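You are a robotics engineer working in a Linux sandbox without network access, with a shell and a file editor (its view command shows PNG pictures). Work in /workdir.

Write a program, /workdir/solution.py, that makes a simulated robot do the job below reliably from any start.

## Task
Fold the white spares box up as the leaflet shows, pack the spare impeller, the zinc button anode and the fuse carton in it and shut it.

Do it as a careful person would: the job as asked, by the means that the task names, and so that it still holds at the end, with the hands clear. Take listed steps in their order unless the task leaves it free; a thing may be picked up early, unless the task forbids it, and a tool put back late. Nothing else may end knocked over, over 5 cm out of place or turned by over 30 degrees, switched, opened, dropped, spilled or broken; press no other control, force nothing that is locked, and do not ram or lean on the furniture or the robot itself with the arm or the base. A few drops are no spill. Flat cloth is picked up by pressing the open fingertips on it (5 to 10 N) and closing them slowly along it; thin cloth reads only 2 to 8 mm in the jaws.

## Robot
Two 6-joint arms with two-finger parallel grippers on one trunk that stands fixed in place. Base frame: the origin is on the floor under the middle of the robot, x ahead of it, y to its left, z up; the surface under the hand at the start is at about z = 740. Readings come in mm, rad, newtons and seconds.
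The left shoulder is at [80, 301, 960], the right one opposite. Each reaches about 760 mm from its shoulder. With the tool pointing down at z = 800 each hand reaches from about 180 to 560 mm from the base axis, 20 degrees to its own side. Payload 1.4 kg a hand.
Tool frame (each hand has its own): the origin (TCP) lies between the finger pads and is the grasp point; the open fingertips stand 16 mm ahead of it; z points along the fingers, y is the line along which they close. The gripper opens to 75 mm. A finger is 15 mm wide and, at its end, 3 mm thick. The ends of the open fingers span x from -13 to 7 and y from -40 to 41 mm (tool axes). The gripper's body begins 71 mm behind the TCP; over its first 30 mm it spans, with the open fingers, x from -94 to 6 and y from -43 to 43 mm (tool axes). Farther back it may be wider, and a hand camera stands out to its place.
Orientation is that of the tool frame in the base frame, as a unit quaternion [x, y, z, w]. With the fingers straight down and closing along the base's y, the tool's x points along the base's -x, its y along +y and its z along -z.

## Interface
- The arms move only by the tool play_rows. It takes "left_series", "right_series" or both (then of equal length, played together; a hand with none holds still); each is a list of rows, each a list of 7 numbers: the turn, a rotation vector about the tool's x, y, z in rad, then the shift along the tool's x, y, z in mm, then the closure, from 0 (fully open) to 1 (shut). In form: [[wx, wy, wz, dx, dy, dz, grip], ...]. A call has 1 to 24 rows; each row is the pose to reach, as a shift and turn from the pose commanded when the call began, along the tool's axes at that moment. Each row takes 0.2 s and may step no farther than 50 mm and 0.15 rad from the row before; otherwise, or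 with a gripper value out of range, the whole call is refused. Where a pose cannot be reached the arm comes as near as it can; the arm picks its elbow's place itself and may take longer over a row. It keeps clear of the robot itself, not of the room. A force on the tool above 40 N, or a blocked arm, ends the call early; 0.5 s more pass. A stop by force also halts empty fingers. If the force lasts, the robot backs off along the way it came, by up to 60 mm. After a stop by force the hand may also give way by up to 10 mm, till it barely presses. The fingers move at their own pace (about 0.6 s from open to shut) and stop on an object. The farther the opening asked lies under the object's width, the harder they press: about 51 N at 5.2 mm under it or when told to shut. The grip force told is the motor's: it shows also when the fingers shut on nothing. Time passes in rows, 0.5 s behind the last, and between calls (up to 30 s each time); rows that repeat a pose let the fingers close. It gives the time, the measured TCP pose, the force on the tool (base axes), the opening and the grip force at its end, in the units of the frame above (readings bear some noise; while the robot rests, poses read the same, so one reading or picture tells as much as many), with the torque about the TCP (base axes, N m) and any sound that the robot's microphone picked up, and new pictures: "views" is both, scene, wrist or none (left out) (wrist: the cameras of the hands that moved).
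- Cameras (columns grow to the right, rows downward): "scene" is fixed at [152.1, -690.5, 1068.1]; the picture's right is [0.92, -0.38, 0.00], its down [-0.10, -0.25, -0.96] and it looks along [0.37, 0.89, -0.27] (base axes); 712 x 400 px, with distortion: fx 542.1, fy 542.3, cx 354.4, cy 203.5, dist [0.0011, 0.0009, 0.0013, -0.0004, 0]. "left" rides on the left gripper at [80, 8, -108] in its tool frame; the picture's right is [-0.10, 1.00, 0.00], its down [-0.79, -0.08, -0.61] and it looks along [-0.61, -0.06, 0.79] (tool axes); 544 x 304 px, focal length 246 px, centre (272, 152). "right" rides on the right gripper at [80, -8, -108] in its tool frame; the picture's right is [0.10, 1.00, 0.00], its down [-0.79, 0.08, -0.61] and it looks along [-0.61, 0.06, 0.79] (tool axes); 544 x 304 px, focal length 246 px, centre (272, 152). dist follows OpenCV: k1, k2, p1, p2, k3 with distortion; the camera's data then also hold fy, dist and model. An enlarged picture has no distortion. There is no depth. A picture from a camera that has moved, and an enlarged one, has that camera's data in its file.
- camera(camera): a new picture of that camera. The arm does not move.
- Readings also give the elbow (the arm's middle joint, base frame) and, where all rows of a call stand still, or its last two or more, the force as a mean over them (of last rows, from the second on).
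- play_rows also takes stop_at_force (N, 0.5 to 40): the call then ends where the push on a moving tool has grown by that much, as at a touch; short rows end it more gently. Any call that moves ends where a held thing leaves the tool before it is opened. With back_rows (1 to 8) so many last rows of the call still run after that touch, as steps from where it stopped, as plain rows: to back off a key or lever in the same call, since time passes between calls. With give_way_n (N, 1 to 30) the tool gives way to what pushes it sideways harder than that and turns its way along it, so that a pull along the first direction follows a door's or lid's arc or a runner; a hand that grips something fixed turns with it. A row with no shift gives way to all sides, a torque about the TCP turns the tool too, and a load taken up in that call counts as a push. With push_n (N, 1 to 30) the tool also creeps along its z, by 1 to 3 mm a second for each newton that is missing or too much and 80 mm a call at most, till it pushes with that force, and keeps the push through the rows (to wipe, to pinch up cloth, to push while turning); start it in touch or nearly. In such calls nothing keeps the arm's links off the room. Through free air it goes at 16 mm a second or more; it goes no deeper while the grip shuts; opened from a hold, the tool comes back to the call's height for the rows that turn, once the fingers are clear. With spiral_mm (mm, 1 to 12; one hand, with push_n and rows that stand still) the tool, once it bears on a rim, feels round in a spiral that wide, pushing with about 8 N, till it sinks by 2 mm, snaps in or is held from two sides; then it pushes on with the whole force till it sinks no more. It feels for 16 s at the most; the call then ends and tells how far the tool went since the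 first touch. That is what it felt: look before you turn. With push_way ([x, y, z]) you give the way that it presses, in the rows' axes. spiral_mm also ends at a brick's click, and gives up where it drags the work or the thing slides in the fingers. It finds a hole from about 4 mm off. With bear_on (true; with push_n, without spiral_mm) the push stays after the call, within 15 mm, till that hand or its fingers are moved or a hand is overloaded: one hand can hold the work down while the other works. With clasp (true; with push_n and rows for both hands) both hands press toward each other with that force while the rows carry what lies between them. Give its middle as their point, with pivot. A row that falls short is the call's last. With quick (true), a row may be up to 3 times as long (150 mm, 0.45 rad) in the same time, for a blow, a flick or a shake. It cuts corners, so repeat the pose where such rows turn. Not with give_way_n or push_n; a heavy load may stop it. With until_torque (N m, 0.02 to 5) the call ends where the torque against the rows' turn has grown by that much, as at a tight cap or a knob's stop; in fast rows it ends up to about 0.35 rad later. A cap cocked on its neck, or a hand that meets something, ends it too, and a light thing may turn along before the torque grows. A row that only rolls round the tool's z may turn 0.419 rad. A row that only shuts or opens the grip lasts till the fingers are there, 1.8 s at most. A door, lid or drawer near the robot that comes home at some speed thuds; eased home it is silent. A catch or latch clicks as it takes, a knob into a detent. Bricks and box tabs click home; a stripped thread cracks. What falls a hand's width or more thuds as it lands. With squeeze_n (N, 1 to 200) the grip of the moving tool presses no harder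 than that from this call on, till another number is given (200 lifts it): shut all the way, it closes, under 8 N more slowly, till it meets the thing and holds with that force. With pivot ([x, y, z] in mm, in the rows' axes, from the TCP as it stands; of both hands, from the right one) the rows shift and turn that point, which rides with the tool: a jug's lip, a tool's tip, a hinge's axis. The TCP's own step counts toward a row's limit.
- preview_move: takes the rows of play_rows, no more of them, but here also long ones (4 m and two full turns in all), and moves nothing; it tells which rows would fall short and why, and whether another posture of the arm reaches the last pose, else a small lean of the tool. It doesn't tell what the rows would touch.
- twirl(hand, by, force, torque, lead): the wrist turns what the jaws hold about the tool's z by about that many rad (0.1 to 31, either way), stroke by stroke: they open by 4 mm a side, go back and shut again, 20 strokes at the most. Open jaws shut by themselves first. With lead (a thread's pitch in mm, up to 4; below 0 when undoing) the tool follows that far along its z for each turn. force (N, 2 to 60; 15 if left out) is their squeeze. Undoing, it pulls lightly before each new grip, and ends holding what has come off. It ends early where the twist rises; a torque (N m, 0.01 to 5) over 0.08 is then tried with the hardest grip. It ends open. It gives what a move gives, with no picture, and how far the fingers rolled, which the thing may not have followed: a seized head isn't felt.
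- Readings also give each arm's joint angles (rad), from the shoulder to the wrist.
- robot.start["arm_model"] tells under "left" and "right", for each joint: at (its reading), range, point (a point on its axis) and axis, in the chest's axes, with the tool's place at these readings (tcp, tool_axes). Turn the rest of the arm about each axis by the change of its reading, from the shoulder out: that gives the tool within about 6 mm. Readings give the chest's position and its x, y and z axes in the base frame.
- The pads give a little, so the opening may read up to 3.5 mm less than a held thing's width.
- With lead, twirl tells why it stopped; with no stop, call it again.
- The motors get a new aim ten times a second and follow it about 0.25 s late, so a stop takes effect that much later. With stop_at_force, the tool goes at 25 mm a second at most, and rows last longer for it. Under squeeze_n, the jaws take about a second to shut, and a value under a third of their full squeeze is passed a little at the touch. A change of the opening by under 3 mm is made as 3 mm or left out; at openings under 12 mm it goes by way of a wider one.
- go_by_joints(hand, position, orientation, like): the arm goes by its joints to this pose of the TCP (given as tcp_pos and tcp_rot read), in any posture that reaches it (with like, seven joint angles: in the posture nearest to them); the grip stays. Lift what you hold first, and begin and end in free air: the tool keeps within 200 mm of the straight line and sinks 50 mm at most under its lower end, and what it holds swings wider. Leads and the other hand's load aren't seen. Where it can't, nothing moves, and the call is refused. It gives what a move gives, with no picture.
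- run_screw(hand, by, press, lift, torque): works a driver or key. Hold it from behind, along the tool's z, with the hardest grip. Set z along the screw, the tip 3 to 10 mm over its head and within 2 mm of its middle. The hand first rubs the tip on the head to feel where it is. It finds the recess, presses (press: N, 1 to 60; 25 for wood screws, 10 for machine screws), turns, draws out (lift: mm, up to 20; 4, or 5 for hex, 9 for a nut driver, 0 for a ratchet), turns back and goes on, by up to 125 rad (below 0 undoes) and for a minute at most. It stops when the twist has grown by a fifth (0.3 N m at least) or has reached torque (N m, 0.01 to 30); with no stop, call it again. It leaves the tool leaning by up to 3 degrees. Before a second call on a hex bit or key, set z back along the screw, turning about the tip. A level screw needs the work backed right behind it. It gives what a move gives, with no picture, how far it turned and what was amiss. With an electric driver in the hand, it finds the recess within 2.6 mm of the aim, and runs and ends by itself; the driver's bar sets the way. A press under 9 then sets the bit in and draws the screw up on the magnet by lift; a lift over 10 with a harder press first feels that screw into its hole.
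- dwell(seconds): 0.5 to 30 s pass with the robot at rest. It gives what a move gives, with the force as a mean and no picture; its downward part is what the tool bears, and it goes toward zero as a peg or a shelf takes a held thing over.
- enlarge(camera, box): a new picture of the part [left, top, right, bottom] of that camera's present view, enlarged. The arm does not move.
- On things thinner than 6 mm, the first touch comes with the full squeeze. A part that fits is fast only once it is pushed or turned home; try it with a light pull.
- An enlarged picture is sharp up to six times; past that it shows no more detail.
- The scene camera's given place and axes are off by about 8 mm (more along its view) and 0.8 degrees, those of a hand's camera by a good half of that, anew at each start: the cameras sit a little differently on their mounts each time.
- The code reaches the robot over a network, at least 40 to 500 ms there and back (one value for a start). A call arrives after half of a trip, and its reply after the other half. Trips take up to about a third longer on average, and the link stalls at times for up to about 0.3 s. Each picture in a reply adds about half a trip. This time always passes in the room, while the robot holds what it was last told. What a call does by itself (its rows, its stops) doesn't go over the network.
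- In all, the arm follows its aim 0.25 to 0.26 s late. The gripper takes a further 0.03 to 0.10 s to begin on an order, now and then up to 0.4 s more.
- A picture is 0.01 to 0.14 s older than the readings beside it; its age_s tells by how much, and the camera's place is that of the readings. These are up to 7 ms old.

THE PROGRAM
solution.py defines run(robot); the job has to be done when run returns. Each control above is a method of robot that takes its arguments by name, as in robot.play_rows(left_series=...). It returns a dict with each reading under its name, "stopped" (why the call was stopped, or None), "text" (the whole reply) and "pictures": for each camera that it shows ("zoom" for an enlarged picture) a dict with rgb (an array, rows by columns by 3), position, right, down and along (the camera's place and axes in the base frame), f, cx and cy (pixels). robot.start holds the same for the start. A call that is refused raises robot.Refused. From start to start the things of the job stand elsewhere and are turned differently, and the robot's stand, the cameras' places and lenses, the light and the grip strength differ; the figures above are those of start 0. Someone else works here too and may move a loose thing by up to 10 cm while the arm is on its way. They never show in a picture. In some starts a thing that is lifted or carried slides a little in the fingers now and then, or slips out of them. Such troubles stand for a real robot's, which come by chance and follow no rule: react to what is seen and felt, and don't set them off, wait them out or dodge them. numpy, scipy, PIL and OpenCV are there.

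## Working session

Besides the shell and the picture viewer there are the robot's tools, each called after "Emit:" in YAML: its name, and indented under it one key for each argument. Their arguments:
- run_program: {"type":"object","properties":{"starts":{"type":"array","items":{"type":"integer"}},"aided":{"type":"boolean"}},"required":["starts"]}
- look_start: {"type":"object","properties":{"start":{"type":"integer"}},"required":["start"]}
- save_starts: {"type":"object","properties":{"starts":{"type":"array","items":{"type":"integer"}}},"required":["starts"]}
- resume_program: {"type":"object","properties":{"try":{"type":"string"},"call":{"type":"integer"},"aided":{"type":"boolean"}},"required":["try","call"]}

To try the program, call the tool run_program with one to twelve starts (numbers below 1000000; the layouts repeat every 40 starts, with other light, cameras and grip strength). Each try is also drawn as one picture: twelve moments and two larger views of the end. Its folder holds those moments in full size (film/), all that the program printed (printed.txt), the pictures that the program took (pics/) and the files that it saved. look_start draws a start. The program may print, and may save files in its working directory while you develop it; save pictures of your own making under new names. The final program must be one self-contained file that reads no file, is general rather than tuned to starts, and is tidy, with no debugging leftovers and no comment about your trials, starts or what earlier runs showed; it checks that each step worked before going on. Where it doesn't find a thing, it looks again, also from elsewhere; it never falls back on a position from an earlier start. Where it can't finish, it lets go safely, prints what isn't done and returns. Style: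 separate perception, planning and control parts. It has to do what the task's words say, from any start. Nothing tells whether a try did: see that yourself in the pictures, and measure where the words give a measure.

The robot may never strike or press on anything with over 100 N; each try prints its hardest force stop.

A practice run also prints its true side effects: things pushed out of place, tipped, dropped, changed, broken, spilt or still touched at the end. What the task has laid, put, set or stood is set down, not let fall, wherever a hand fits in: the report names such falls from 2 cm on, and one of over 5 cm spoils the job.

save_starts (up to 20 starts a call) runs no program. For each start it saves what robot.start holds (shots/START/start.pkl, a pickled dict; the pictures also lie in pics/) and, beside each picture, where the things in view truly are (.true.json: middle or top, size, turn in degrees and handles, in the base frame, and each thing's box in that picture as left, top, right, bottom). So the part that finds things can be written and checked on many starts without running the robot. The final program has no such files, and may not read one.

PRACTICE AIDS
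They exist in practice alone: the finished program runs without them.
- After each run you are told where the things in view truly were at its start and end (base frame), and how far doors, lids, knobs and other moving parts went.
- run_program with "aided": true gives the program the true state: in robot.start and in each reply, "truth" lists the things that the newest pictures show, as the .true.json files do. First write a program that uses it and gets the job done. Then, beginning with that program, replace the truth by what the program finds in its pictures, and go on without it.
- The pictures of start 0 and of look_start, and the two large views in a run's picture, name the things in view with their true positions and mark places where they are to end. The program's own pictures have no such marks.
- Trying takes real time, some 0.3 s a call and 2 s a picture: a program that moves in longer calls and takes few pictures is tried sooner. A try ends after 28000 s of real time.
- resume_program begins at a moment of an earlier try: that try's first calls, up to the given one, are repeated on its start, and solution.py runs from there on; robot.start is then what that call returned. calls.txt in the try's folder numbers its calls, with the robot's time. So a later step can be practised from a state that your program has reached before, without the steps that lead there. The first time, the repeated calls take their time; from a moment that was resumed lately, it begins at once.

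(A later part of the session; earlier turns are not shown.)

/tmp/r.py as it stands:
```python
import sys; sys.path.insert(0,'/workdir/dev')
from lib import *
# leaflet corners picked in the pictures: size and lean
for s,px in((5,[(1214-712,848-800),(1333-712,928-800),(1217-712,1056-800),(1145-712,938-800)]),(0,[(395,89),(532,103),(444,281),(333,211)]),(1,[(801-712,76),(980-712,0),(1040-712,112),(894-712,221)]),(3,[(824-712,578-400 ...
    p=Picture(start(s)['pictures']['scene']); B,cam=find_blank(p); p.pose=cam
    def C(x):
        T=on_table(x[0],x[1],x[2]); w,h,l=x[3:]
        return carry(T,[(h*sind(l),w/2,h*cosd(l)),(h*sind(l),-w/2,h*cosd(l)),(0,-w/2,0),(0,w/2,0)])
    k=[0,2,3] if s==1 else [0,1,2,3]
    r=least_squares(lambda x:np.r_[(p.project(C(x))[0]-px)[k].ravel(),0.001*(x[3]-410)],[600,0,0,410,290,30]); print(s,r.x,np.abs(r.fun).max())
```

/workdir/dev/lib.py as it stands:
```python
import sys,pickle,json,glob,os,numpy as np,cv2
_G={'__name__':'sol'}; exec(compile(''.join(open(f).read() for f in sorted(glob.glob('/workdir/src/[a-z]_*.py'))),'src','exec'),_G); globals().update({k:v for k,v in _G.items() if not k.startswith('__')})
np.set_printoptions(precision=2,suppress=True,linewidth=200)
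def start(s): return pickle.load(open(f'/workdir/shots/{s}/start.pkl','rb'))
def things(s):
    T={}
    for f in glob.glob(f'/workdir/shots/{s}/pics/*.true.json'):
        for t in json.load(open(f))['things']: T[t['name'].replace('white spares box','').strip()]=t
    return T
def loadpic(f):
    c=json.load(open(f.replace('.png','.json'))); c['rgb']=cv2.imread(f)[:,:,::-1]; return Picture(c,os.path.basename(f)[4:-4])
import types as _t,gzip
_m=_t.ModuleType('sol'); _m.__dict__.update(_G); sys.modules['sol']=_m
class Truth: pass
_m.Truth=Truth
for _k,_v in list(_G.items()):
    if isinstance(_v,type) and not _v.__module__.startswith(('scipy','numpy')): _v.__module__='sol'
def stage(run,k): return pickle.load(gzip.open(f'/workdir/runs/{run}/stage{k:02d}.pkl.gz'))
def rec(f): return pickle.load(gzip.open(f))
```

View /workdir/tmp.png

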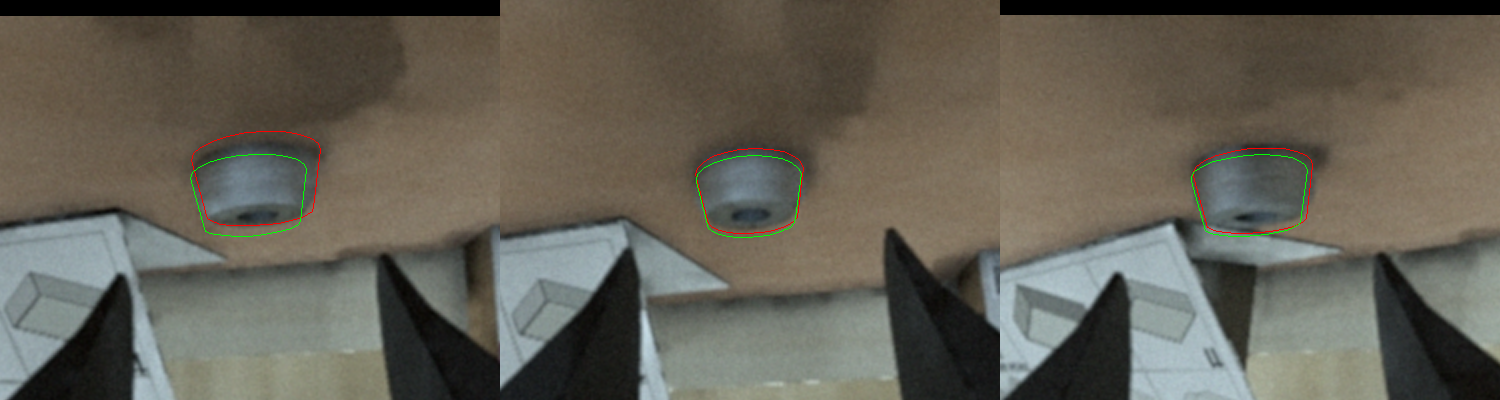

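```bash
cd /workdir; wc -l src/*; cat dev/r.py
```

```text
   137 src/a_geometry.py
   170 src/b_arm.py
   165 src/c_box.py
   211 src/d_see.py
   157 src/d_seeb.py
   186 src/d_seec.py
   260 src/e_plan.py
   400 src/e_planb.py
   237 src/e_planc.py
   213 src/f_control.py
   586 src/g_job.py
  2722 total
RESUME=[('086_start143',16)]; TRIES=1; UNTIL=17
def _pack(j,name):
    a,h=j.arms,'left'
    for x,az,pitch in ((650,175,41),(680,175,41),(700,175,41),(712,175,41),(712,175,50),(730,175,50),(740,175,50)):
        T=grasp_pose(np.array([x,330,740.]),az,pitch); j.go_to(h,before_taking(T),OPEN); a.move({h:[backed(T,28)]},15)
        for f in (0,3,6):
            a.move({h:[shifted(T,5*Z)]*2+[Aim(T,-f*Z)]*3},8); at=a.at(h)
            log(x,pitch,f,'room %.1f'%np.degrees(j.models[h].joints_for(T)[1]),'low %.1f'%(carry(at,hand_points(75)[0])[:,2].min()-740),(at-T)[:3,3],a.felt(h),a.reply['left_wrist_force'],np.degrees(a.joints(h)[1:4]),np.degrees(a.told[h][1:4]))
        a.move({h:[before_taking(T)]},15)
Job.pack=_pack
```

```bash
cd /workdir; cat src/g_job.py
```

```text
Hold = collections.namedtuple("Hold", "holder hand place")


class Worker(Layout):
    """Moves the hands among the things, and keeps its idea of them up to date."""

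    def __init__(self, arms):
        super().__init__(on_table(400, 0, 0))
        self.arms, self.models = arms, arms.model
        self.palettes, self.leads = {}, {name: [] for name in SPARES}
        self.held, self.busy, self.seen = None, set(), False

    # ----- Moving

    def travel(self, hand, q, grip=None):
        """Take a hand through free air to these joint angles."""
        arms, other = self.arms, opposite(hand)
        grip = arms.grip[hand] if grip is None else grip
        width = max(arms.width(hand), OPENING * (1 - grip))
        arms.swing(hand, self.route(self.models[hand], arms.wanted[hand], q, width, arms.hands()[other]), grip)
        if gap(arms.at(hand), arms.goal(hand))[0] > 30:
            raise Hitch(f"the {hand} hand is held up on its way")

    def go_to(self, hand, T, grip=None):
        self.travel(hand, self.models[hand].joints_for(T)[0], grip)
        self.arms.settle(hand)

    def park(self, hand):
        if np.abs(self.arms.wanted[hand] - PARK[hand]).max() > 0.01:
            self.travel(hand, PARK[hand])

    def make_way(self, hand, poses):
        """Park the other hand if it is idle and near any of these poses."""
        other = opposite(hand)
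        at, width = self.arms.hands()[other]
        if other not in self.busy and any(hands_apart({hand: T, other: at}, {hand: OPENING, other: width}) < 90 for T in poses):
            self.park(other)

    def perform(self, script):
        arms, hand = self.arms, script.hand
        if all(h == hand for h, _, _ in script.poses()):
            self.make_way(hand, [T for _, T, _ in script.poses()][::3])
        before = {**{name: self.angles[name] for name in script.result}, **script.mishap, **self.otherwise}
        self.seen, self.otherwise = False, {**script.result, **script.mishap, **self.otherwise}
        extra = dict.fromkeys(HANDS, NO_PUSH)
        for stroke in script.strokes:
            if stroke.free:
                self.go_to(hand, stroke.ways[hand][0].T, stroke.ways[hand][0].grip)
            elif stroke.ways:
                ways = {h: [Aim(aim.T, aim.push + extra[h], aim.grip) for aim in way] for h, way in stroke.ways.items()}
                arms.move(ways, stroke.step, **({"squeeze_n": stroke.squeeze} if stroke.squeeze else {}))
            if stroke.insist:
                arms.catch_up(stroke.ways, stroke.insist)
                extra = {h: arms.push[h] - way[-1].push for h, way in stroke.ways.items()}
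            if stroke.reads and not stroke.reads[0] <= arms.width(hand) <= stroke.reads[1]:
                raise Hitch(f"the {hand} jaws read {arms.width(hand):.1f} mm where they should hold card")
            if stroke.hold:
                arms.wait(stroke.hold)
        self.angles.update(script.result)
        self.otherwise = before

    def back_off(self, hand):
        """Let go of whatever the hand has and draw it back."""
        arms = self.arms
        T = arms.at(hand)
        grip = closure(arms.width(hand) + 22) if 0.3 < arms.width(hand) < 60 else arms.grip[hand]
        away = [backed(T, 45), shifted(T, 45 * Z)]
        away = max(away, key=lambda A: min(0, self.models[hand].joints_for(A)[1], self.clearances(hand, A, OPENING, {})["beam"]))
        try:
            arms.move({hand: [T, Aim(T, grip=grip), T, T, away]}, 10)
        except Hitch as hitch:
            print("While drawing back:", hitch)
        self.busy.discard(hand)
        if self.held and self.held.hand == hand:
            self.held = None

    def hold(self, holder):
        script = holding(self, holder)
        self.held = Hold(holder, script.hand, self.place)
        self.perform(script)
        self.busy.add(script.hand)
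        self.arms.ease(script.hand)

    def let_go(self):
        if self.held:
            holder, hand, _ = self.held
            T = self.arms.goal(hand)
            way = [T, shifted(T, 10 * Z)] if holder else [T, Aim(T, grip=closure(26)), T, T, shifted(T, 50 * Z)]
            self.arms.move({hand: way}, 10)
            self.busy.discard(hand)
            self.held = None

    # ----- Looking

    def photograph(self, camera):
        picture = self.arms.picture(camera)
        picture.classes = self.palettes[camera].classes(picture.rgb)
        for hand in HANDS:
            if len(self.load[hand]):
                picture.hidden = picture.hidden | picture.covered([carry(self.arms.at(hand), self.load[hand])], 4)
        picture.blind = self.blind(picture)
        return picture

    def box_picture(self, hand):
        picture = self.photograph(hand)
        picture.hidden = picture.hidden | self.behind_spares(picture)
        picture.blind = picture.blind | picture.hidden
        return picture

    def look(self, hands, subject=(), doubt=1.0):
        """Bring the box's place and creases up to date, with an eye to the subject's creases."""
        arms, pictures, fit = self.arms, [], None
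        expected, otherwise = dict(self.angles), {**self.angles, **self.otherwise}
        for hand in (list(hands) * 4)[:4]:
            if opposite(hand) not in self.busy:
                self.park(opposite(hand))
            q = self.box_view(self.models[hand], arms.hands(), subject, pictures)
            if q is None:
                continue
            self.travel(hand, q, OPEN)
            pictures.insert(0, self.box_picture(hand))
            fit = locate_box(pictures, self.place, expected, otherwise, self.loose())
            if fit.misfit() < 2 * GOOD_FIT:
                self.set_place(fit.shape.place)
                self.angles = dict(fit.shape.angles)
            if fit.misfit() < GOOD_FIT and Doubt(fit.shape, subject, self.loose(), pictures).left().max() < doubt:
                break
        if fit is None or fit.misfit() > 2 * GOOD_FIT:
            self.angles = expected
            raise Hitch("the box is not to be made out")
        self.seen, self.otherwise = True, {}

    def see_spares(self, picture, expected=None):
        """Take in the spares that a picture shows well, and return their names; one just seen need not show its colour."""
        masked, found = picture.blind | picture.covered(box_hulls(self.place, self.angles), 3), []
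        for name in ("carton", "impeller", "anode"):
            spot = None if name in self.packed else spot_spares(picture, masked).get(name)
            guesses = [(spot[1], 0.55)] if spot and spot[0] > 0.6 and gap(spot[1], picture.pose)[0] < 450 else []
            for guess, enough in guesses + ([(self.spares[name], 0.7)] if name == expected else []):
                filled, place = fit_spare(picture, masked, name, guess)
                if filled > enough and picture.clear(carry(place, 1.15 * SPARES[name].hull)).all():
                    self.spares[name] = place
                    found.append(name)
                    break
            if name in self.spares:
                masked = masked | picture.covered([carry(self.spares[name], SPARES[name].hull)], 2)
        return found

    def view(self, target, distance):
        """Point the camera of a free hand at the target; returns that hand, or None."""
        for hand in sorted(set(HANDS) - self.busy, key=lambda h: np.linalg.norm(target - arm_base(h))):
            other = opposite(hand)
            beside_it = self.arms.hands()[other] if other in self.busy else (forward(other, PARK[other]), OPENING)
            q = self.plain_view(self.models[hand], target, distance, beside_it)
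            if q is not None:
                self.make_way(hand, [self.models[hand].tool(q)])
                self.travel(hand, q, OPEN)
                return hand
        return None

    def find_spare(self, name):
        """Look at a spare from close by: where it was last seen, where it seemed to be, then all over the table."""
        last = [self.spares[name][:3, 3]] if name in self.spares else []
        sweep = [np.array([x, y, TABLE]) for x in range(-40, 641, 170) for y in range(-800, 801, 200) if np.hypot(x - 60, abs(y) - 300) < 680]
        sweep = sorted((p for p in sweep if self.table.inset(p) > -60), key=lambda p: np.linalg.norm(p - (last + [self.place[:3, 3]])[0]))
        for target, distance in [(p, 280) for p in last + self.leads[name][:3]] + [(p, 350) for p in last + sweep]:
            hand = self.view(target, distance)
            if hand and name in self.see_spares(self.photograph(hand)):
                at = self.spares[name][:3, 3]
                if np.linalg.norm(at - target) < 60 or ((hand := self.view(at, 280)) and name in self.see_spares(self.photograph(hand))):
                    return self.spares[name]
        raise Trouble(f"the {name} is not to be found")


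# =============================================================================
# The job
# =============================================================================

class Job(Worker):
    def __init__(self, arms):
        super().__init__(arms)
        self.calibration, self.bench, self.sites, self.site = None, None, {}, None

    # ----- Getting to know the place

    def first_sight(self, again):
        """Find the flat blank, and return the scene camera's picture."""
        arms, self.calibration = self.arms, Calibration(self.models)
        self.leaflet = on_table(520, 0, 0)
        for hand in HANDS:
            self.park(hand)
        scene = arms.picture("scene")
        found = None if again % 2 else find_blank(scene, Picture(arms.robot.start["pictures"]["scene"], "scene"))
        for y in (150, -150, 0, 300, -300):
            if not found and (hand := self.view(np.array([400.0, y, TABLE]), 380)):
                found = find_blank(arms.picture(hand))
        if not found:
            raise Hitch("the flat box is not to be found")
        self.set_place(found[0])
        self.leaflet = on_table(max(480, carry(self.place, BLANK_RIM[0])[:, 0].max() - 30), self.place[1, 3], 0)
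        self.calibration.new_place(self.place)
        return scene

    def calibrate(self, hand, count):
        """Fit the arm's model to views of the flat blank, and return the pictures."""
        calibration, pictures, sighted = self.calibration, [], 0
        self.park(opposite(hand))
        for q in itertools.islice(self.blank_views(self.models[hand], len(calibration.guesses)), 2 * count + 4):
            self.travel(hand, q, OPEN)
            picture, known = self.arms.picture(hand), len(calibration.sightings[hand]) > 2
            sighting = (known and sight_blank(picture, self.place, 14)) or sight_blank(picture, self.place, 40)
            if not sighting:
                continue
            seen_at = picture.pose @ inverse(sighting[0])
            if known and np.linalg.norm((seen_at - self.place)[:2, 3]) > 15:
                calibration.new_place(seen_at)
                pictures = []
            calibration.add(hand, picture.joints, *sighting)
            pictures, sighted = pictures + [picture], sighted + 1
            if sighted == count:
                calibration.fingertips[hand] = find_fingertips(pictures, self.models[hand].mount) or calibration.fingertips.get(hand)
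            calibration.solve(2)
            self.set_place(calibration.place())
            if sighted == count:
                return pictures
        raise Hitch(f"the {hand} camera cannot make out the flat box")

    def survey(self, again):
        """Calibrate the arms, and find the table, the leaflet and the spares."""
        arms, pictures = self.arms, {"scene": [self.first_sight(again)]}
        for hand in HANDS:
            pictures[hand] = self.calibrate(hand, 6)
            for picture in pictures[hand]:
                arms.situate(picture)
            self.palettes[hand] = Palette(pictures[hand], self.place)
            for x, y in ((150, 580), (350, 450), (580, 380), (560, 60), (300, 120)):
                q = self.plain_view(self.models[hand], np.array([x, y * SIDE[hand], TABLE]), 340, arms.hands()[opposite(hand)])
                if q is not None:
                    self.travel(hand, q)
                    pictures[hand].append(arms.picture(hand))
        fit = locate_camera(pictures["scene"][0], self.place, 14)
        if fit and pictures["scene"][0].clear(carry(self.place, BLANK_RIM[0])).mean() > 0.3:
            arms.scene_pose = pictures["scene"][0].pose = fit[0]
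            self.palettes["scene"] = Palette(pictures["scene"], self.place)
        pictures = [picture for camera in self.palettes for picture in pictures[camera]]
        self.bench = Bench(self.place)
        for picture in pictures:
            arms.situate(picture)
            picture.classes = self.palettes[picture.camera].classes(picture.rgb)
            self.bench.add(picture)
        self.table, leaflet = self.bench.outline(), self.bench.leaflet()
        self.leaflet = self.leaflet if leaflet is None else leaflet
        spots = [spot_spares(p, self.blind(p) | p.covered(box_hulls(self.place, self.angles), 3)) for p in pictures]
        for name in SPARES:
            for _, place in sorted((spot[name] for spot in spots if name in spot), key=lambda spot: -spot[0]):
                if all(np.linalg.norm(place[:3, 3] - lead) > 60 for lead in self.leads[name]):
                    self.leads[name].append(place[:3, 3])
        for name in ("carton", "impeller", "anode"):
            self.find_spare(name)
        self.sites = plan_sites(self, self.models)

    def clear_the_way(self):
        """Set aside the spares that lie where the card will slide or the hands will work."""
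        path = [carry(blend(self.place, self.sites["tray"].place, s), BLANK_RIM[0][::2]) for s in np.linspace(0, 1.05, 12)]
        taken = np.vstack(path + [site.footprint() for site in self.sites.values()])
        for _ in range(8):
            blocking = [name for name, at in self.spares.items()
                        if spare_distance(name, at, taken * (1, 1, 0) + TABLE * Z).min() < min(22, spare_distance(name, at, path[0]).min() - 3)]
            if not blocking:
                return
            self.set_aside(blocking[0], taken)
        raise Trouble("the spares cannot be set aside")

    def lay_out(self):
        """Slide the flat blank to where both hands can work on it, and calibrate the arms there."""
        self.clear_the_way()
        self.look([self.front_hand])
        self.bring("tray")
        self.calibration.new_place(self.place)
        for hand in (self.front_hand, self.lid_hand):
            self.calibrate(hand, 7)

    # ----- Folding

    def bring(self, name):
        """Move the box to the place for a group of steps."""
        site, arms, hand = self.sites[name], self.arms, self.front_hand
        for again in range(8):
            if site.will_do(self.place, again):
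                self.site = name, self.place
                return
            if name == "tray":
                self.let_go()
                scripts, reached = drag(self, self.models, site.place)
                if not scripts:
                    continue
                for script in scripts:
                    self.perform(script)
                self.set_place(reached)
            else:
                if not self.held or self.held.holder:
                    self.let_go()
                    self.hold(None)
                self.park(self.lid_hand)
                T = site.place @ inverse(self.place) @ arms.goal(hand)
                arms.move({hand: [arms.goal(hand), T, T, Aim(T, -8 * Z)]}, 10)
                self.set_place(site.place)
                self.held = Hold(None, hand, self.place)
            self.look([self.lid_hand if self.held else hand])
        raise Trouble("the box cannot be brought within reach")

    def recover(self):
        """Get both hands empty and off the box after a hitch, and see how it is now."""
        self.put_back()
        for hand in sorted(HANDS, key=lambda h: bool(self.held) and h == self.held.hand):
            if self.arms.at(hand)[2, 3] < TABLE + 220:
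                self.back_off(hand)
        self.held, self.busy, self.seen = None, set(), False
        if self.table:
            self.look(HANDS, list(self.otherwise))

    def persist(self, action, tries=6):
        """Do action(earlier tries) until it goes without a hitch."""
        for again in range(tries):
            try:
                if again:
                    self.recover()
                return action(again)
            except Hitch as hitch:
                print("A try failed, as", hitch)
        raise Trouble("all tries have failed")

    def get_ready(self, site, holder, subject=()):
        """Have the box in its place, held, and seen as it is now."""
        worker = opposite(holding(self, holder).hand)
        for _ in range(4):
            if self.site[0] != site or np.dot(gap(self.place, self.site[1]), (1, 4)) > 35:
                self.bring(site)
            if not self.held or self.held.holder != holder:
                self.let_go()
                self.hold(holder)
            if not self.seen:
                self.look([worker], subject)
            if gap(self.place, self.held.place)[0] < 12:
                return
            self.let_go()
        raise Hitch("the box does not stay where it is held")

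    def fold(self, step, again):
        def folded():
            return all(low <= self.angles[name] <= high for name, (low, high) in step.ranges.items())

        if again and folded():
            return
        self.get_ready(step.site, step.holder, step.ranges)
        script = step.plan(self, again)
        self.perform(script)
        self.look([script.hand], step.ranges)
        if not folded():
            self.otherwise = {**script.result, **script.mishap}
            raise Hitch("the card does not stay folded")

    def lock_wall(self, step, again):
        """Roll the inner wall into the box and work at it until both of its tabs have clicked home."""
        def rolled():
            return self.angles["front"] > 80 and self.angles["top"] + self.angles["inner"] > 160

        arms, hand = self.arms, self.front_hand
        self.get_ready(step.site, step.holder, ["front"])
        if arms.clicks < 2:
            self.perform(straddle_wall(self) if rolled() else roll_over(self))
            for _ in range(5):
                self.perform(squeeze_wall(self))
                lag = (arms.at(hand) - arms.goal(hand))[:3, 3]
                if lag[2] < 3 and arms.width(hand) < DOUBLE_WALL[1]:
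                    break
            for force in (20, 22, 25, 27):
                if arms.clicks < 2:
                    self.perform(rub_wall_down(self, force))
            self.perform(leave_wall(self))
            self.set_place(shifted(self.place, (lag @ self.v) * self.v))
            self.otherwise = {}
        self.perform(press_wall_top(self))
        if arms.clicks < 2:
            self.otherwise = {"front": 50.0, "top": 45.0, "inner": 30.0}
            raise Hitch("the inner wall's tabs do not click home")
        self.locked = [name for name in CREASES if name.startswith(("front", "top", "inner", "side"))]
        self.angles.update(dict.fromkeys(self.locked, 90.0))
        self.otherwise = {}

    # ----- Packing

    def grasp(self, name, plan):
        """Pick a spare up as planned by plan(place); returns the transfer, or None if there is no way."""
        arms, spare = self.arms, SPARES[name]
        self.find_spare(name)
        for _ in range(5):
            place = self.spares.pop(name)
            transfer, self.spares[name] = plan(place), place
            if transfer is None:
                return None
            hand = transfer.hand
            self.make_way(hand, [transfer.take, transfer.put, shifted(transfer.put, 150 * Z)])
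            self.go_to(hand, before_taking(transfer.take), OPEN)
            picture = self.photograph(hand)
            if name not in self.see_spares(picture, name):
                self.find_spare(name)
            elif transfer := followed(transfer, self.spares[name]):
                break
        else:
            raise Hitch(f"the {name} does not show clearly")
        T, place = transfer.take, transfer.origin
        arms.move({hand: [before_taking(T), backed(T, 28)]}, 15)
        shift = along_sight(picture.pose, place[:3, 3] + 10 * Z, self.feel_table(hand, T))
        T, place = shifted(T, shift), shifted(place, shift)
        if np.linalg.norm(shift[:2]) > 3:
            arms.move({hand: [shifted(T, 4 * Z - shift * SIDEWAYS)]}, 8)
            self.feel_table(hand, T)
        arms.move({hand: [Aim(T, -2 * Z, SHUT)] * 5}, squeeze_n=spare.squeeze)
        transfer = transfer._replace(take=T, origin=place)
        del self.spares[name]
        arms.carried, self.load[hand] = transfer, carry(inverse(T) @ place, box_surface(spare.hull.min(0), spare.hull.max(0), 20))
        self.check_grip()
        arms.move({hand: [shifted(T, 35 * Z)]}, 10)
        self.check_grip()
        return transfer

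    def feel_table(self, hand, T):
        """Set the fingertips down in this pose, and return how much higher than that they come to rest."""
        self.arms.move({hand: [shifted(T, 5 * Z)] * 2 + [Aim(T, -3 * Z)] * 3}, 8)
        rise = self.arms.at(hand)[2, 3] - T[2, 3]
        if rise > 13:
            raise Hitch("the fingers do not get down to the table")
        return rise

    def holds_spare(self):
        return abs(self.arms.width(self.arms.carried.hand) - SPARES[self.arms.carried.name].width) < 7

    def check_grip(self):
        if not self.holds_spare():
            raise Hitch(f"the {self.arms.carried.name} is not in the jaws")

    def leave_spare(self, place):
        carried, self.arms.carried = self.arms.carried, None
        self.spares[carried.name], self.load[carried.hand] = place, np.zeros((0, 3))

    def set_down(self, T, place):
        """Lower the carried spare till it stands, and let go."""
        arms, hand = self.arms, self.arms.carried.hand
        arms.move({hand: [shifted(T, 15 * Z), shifted(T, 3 * Z), Aim(T, -2 * Z), Aim(T, -2 * Z)]}, 10)
        self.check_grip()
        self.leave_spare(place)
        T = shifted(T, 2 * Z)
        arms.move({hand: [Aim(T, grip=closure(arms.width(hand) + 10)), T, T, shifted(T, (HOVER + 10) * Z)]}, 12)

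    def put_back(self):
        """Return a carried spare to where it was taken; if it has slipped out, it is taken to be below the hand."""
        carried = self.arms.carried
        if carried and self.holds_spare():
            self.go_to(carried.hand, shifted(carried.take, 35 * Z))
            self.set_down(carried.take, carried.origin)
        elif carried:
            self.leave_spare(on_table(*self.arms.at(carried.hand)[:2, 3], 0))

    def set_aside(self, name, taken):
        """Carry a spare to a free spot of the table that is easy to reach."""
        def plan(place):
            spots = free_spots(self, self.bench, name, place, taken)
            ways = (plan_transfer(self, self.models, name, place, spot) for spot in [*spots[:4], *spots[4::1 + len(spots) // 12]])
            return next(filter(None, ways), None)

        transfer = self.grasp(name, plan)
        if transfer is None:
            raise Trouble(f"the {name} is out of reach")
        self.go_to(transfer.hand, shifted(transfer.put, 35 * Z))
        self.set_down(transfer.put, transfer.place)

    def pack(self, name):
        (u, v), along = SPARES[name].slot, self.u if name == "carton" else self.v
        self.bring("shut")
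        self.let_go()
        transfer = self.grasp(name, lambda place: plan_transfer(self, self.models, name, place, self.spot(u, v, CARD), along))
        if transfer is None:
            self.set_aside(name, self.sites["shut"].footprint())
            raise Hitch(f"the {name} had to be moved first")
        hand = transfer.hand
        self.go_to(hand, before_putting(transfer.put))
        fit = locate_box([self.box_picture(hand)], self.place, self.angles, self.angles, self.loose())
        if fit.misfit() < 2 * GOOD_FIT and gap(fit.shape.place, self.place)[0] > 15:
            self.set_place(fit.shape.place)
            raise Hitch("the box has been moved")
        self.set_down(transfer.put, transfer.place)
        self.packed.add(name)
        self.look([hand])

    # ----- Shutting

    def shut(self):
        arms, sprung = self.arms, {"back": 50.0, "lid": 45.0, "flap": 72.0}
        self.bring("shut")
        self.let_go()
        self.look([self.lid_hand], ("back", "lid", "flap"), 0.85)
        if self.angles["back"] + self.angles["lid"] < 168:
            self.perform(stop_in_front(self))
            self.busy.add(self.front_hand)
            try:
                if self.angles["back"] + self.angles["lid"] < 80:
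                    self.perform(crease_lid(self))
                self.perform(straddle_lid(self))
                self.busy.add(self.lid_hand)
                self.perform(leave_stop(self))
                self.tuck()
            except Hitch:
                self.angles.update(sprung)
                raise
        else:
            self.go_to(self.front_hand, shifted(press_lid(self, 0).T, 40 * Z), SHUT)
        self.press_lid_home()
        arms.wait(HOLD_TIME)
        self.otherwise = sprung
        self.look(HANDS, ["lid"])
        if self.angles["back"] + self.angles["lid"] < 175 or self.angles["back"] < 80:
            raise Hitch("the lid does not stay shut")

    def tuck(self):
        """Get the flap behind the inner wall; if it lands on the wall instead, the lid keeps its hand from coming down."""
        arms, hand = self.arms, self.lid_hand
        for more in (0, 1.5, 3):
            self.perform(tuck_flap(self, more))
            if arms.at(hand)[2, 3] < arms.goal(hand)[2, 3] + 3.5:
                return self.perform(onto_lid(self))
        raise Hitch("the flap does not go into the box")

    def press_lid_home(self):
        """Press the lid down gently until it is level, and lift the hands off it."""
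        arms, hand, T = self.arms, self.front_hand, press_lid(self, 0).T
        arms.move({hand: [shifted(T, 8 * Z), press_lid(self, 1.5), press_lid(self, 1.5)]}, 3)
        for force in np.arange(2, 12, 0.7):
            if arms.at(hand)[2, 3] < T[2, 3] + 0.5:
                break
            arms.move({hand: [press_lid(self, force)] * 3})
        if self.lid_hand in self.busy:
            A = arms.goal(self.lid_hand)
            arms.move({self.lid_hand: [shifted(A, 3 * (Z - self.v)), shifted(A, 60 * Z - 10 * self.v)]}, 6)
        arms.wait(HOLD_TIME)
        arms.move({hand: [T, shifted(T, 20 * Z), shifted(T, 60 * Z)]}, 6)
        self.busy.clear()
        self.angles.update(back=88.0, lid=92.0, flap=88.0)

    def stages(self):
        """What there is to do, in order: (description, action that is told the number of earlier tries)."""
        yield "look over the table", self.survey
        yield "lay the flat box within reach", lambda again: self.lay_out()
        for step in procedure(self):
            yield step.what, functools.partial(self.lock_wall if "inner" in step.ranges else self.fold, step)
        for name in SPARES:
            yield f"pack the {name}", lambda again, name=name: name in self.packed or self.pack(name)
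        yield "shut the box", lambda again: self.shut()

    def withdraw(self):
        """Leave the hands empty and clear of everything."""
        for _ in range(3):
            try:
                self.put_back()
                for hand in HANDS:
                    if self.arms.at(hand)[2, 3] < TABLE + 120:
                        self.back_off(hand)
                for hand in HANDS:
                    self.park(hand)
                return
            except (Hitch, self.arms.robot.Refused) as hitch:
                print("While withdrawing:", hitch)


def run(robot):
    job = Job(Arms(robot))
    stages = job.stages()
    for what, action in stages:
        try:
            job.persist(action)
        except (Trouble, robot.Refused) as trouble:
            print(f"Stopped, as {trouble}. Not done:", "; ".join(dict.fromkeys([what] + [later for later, _ in stages])))
            break
    job.withdraw()
```

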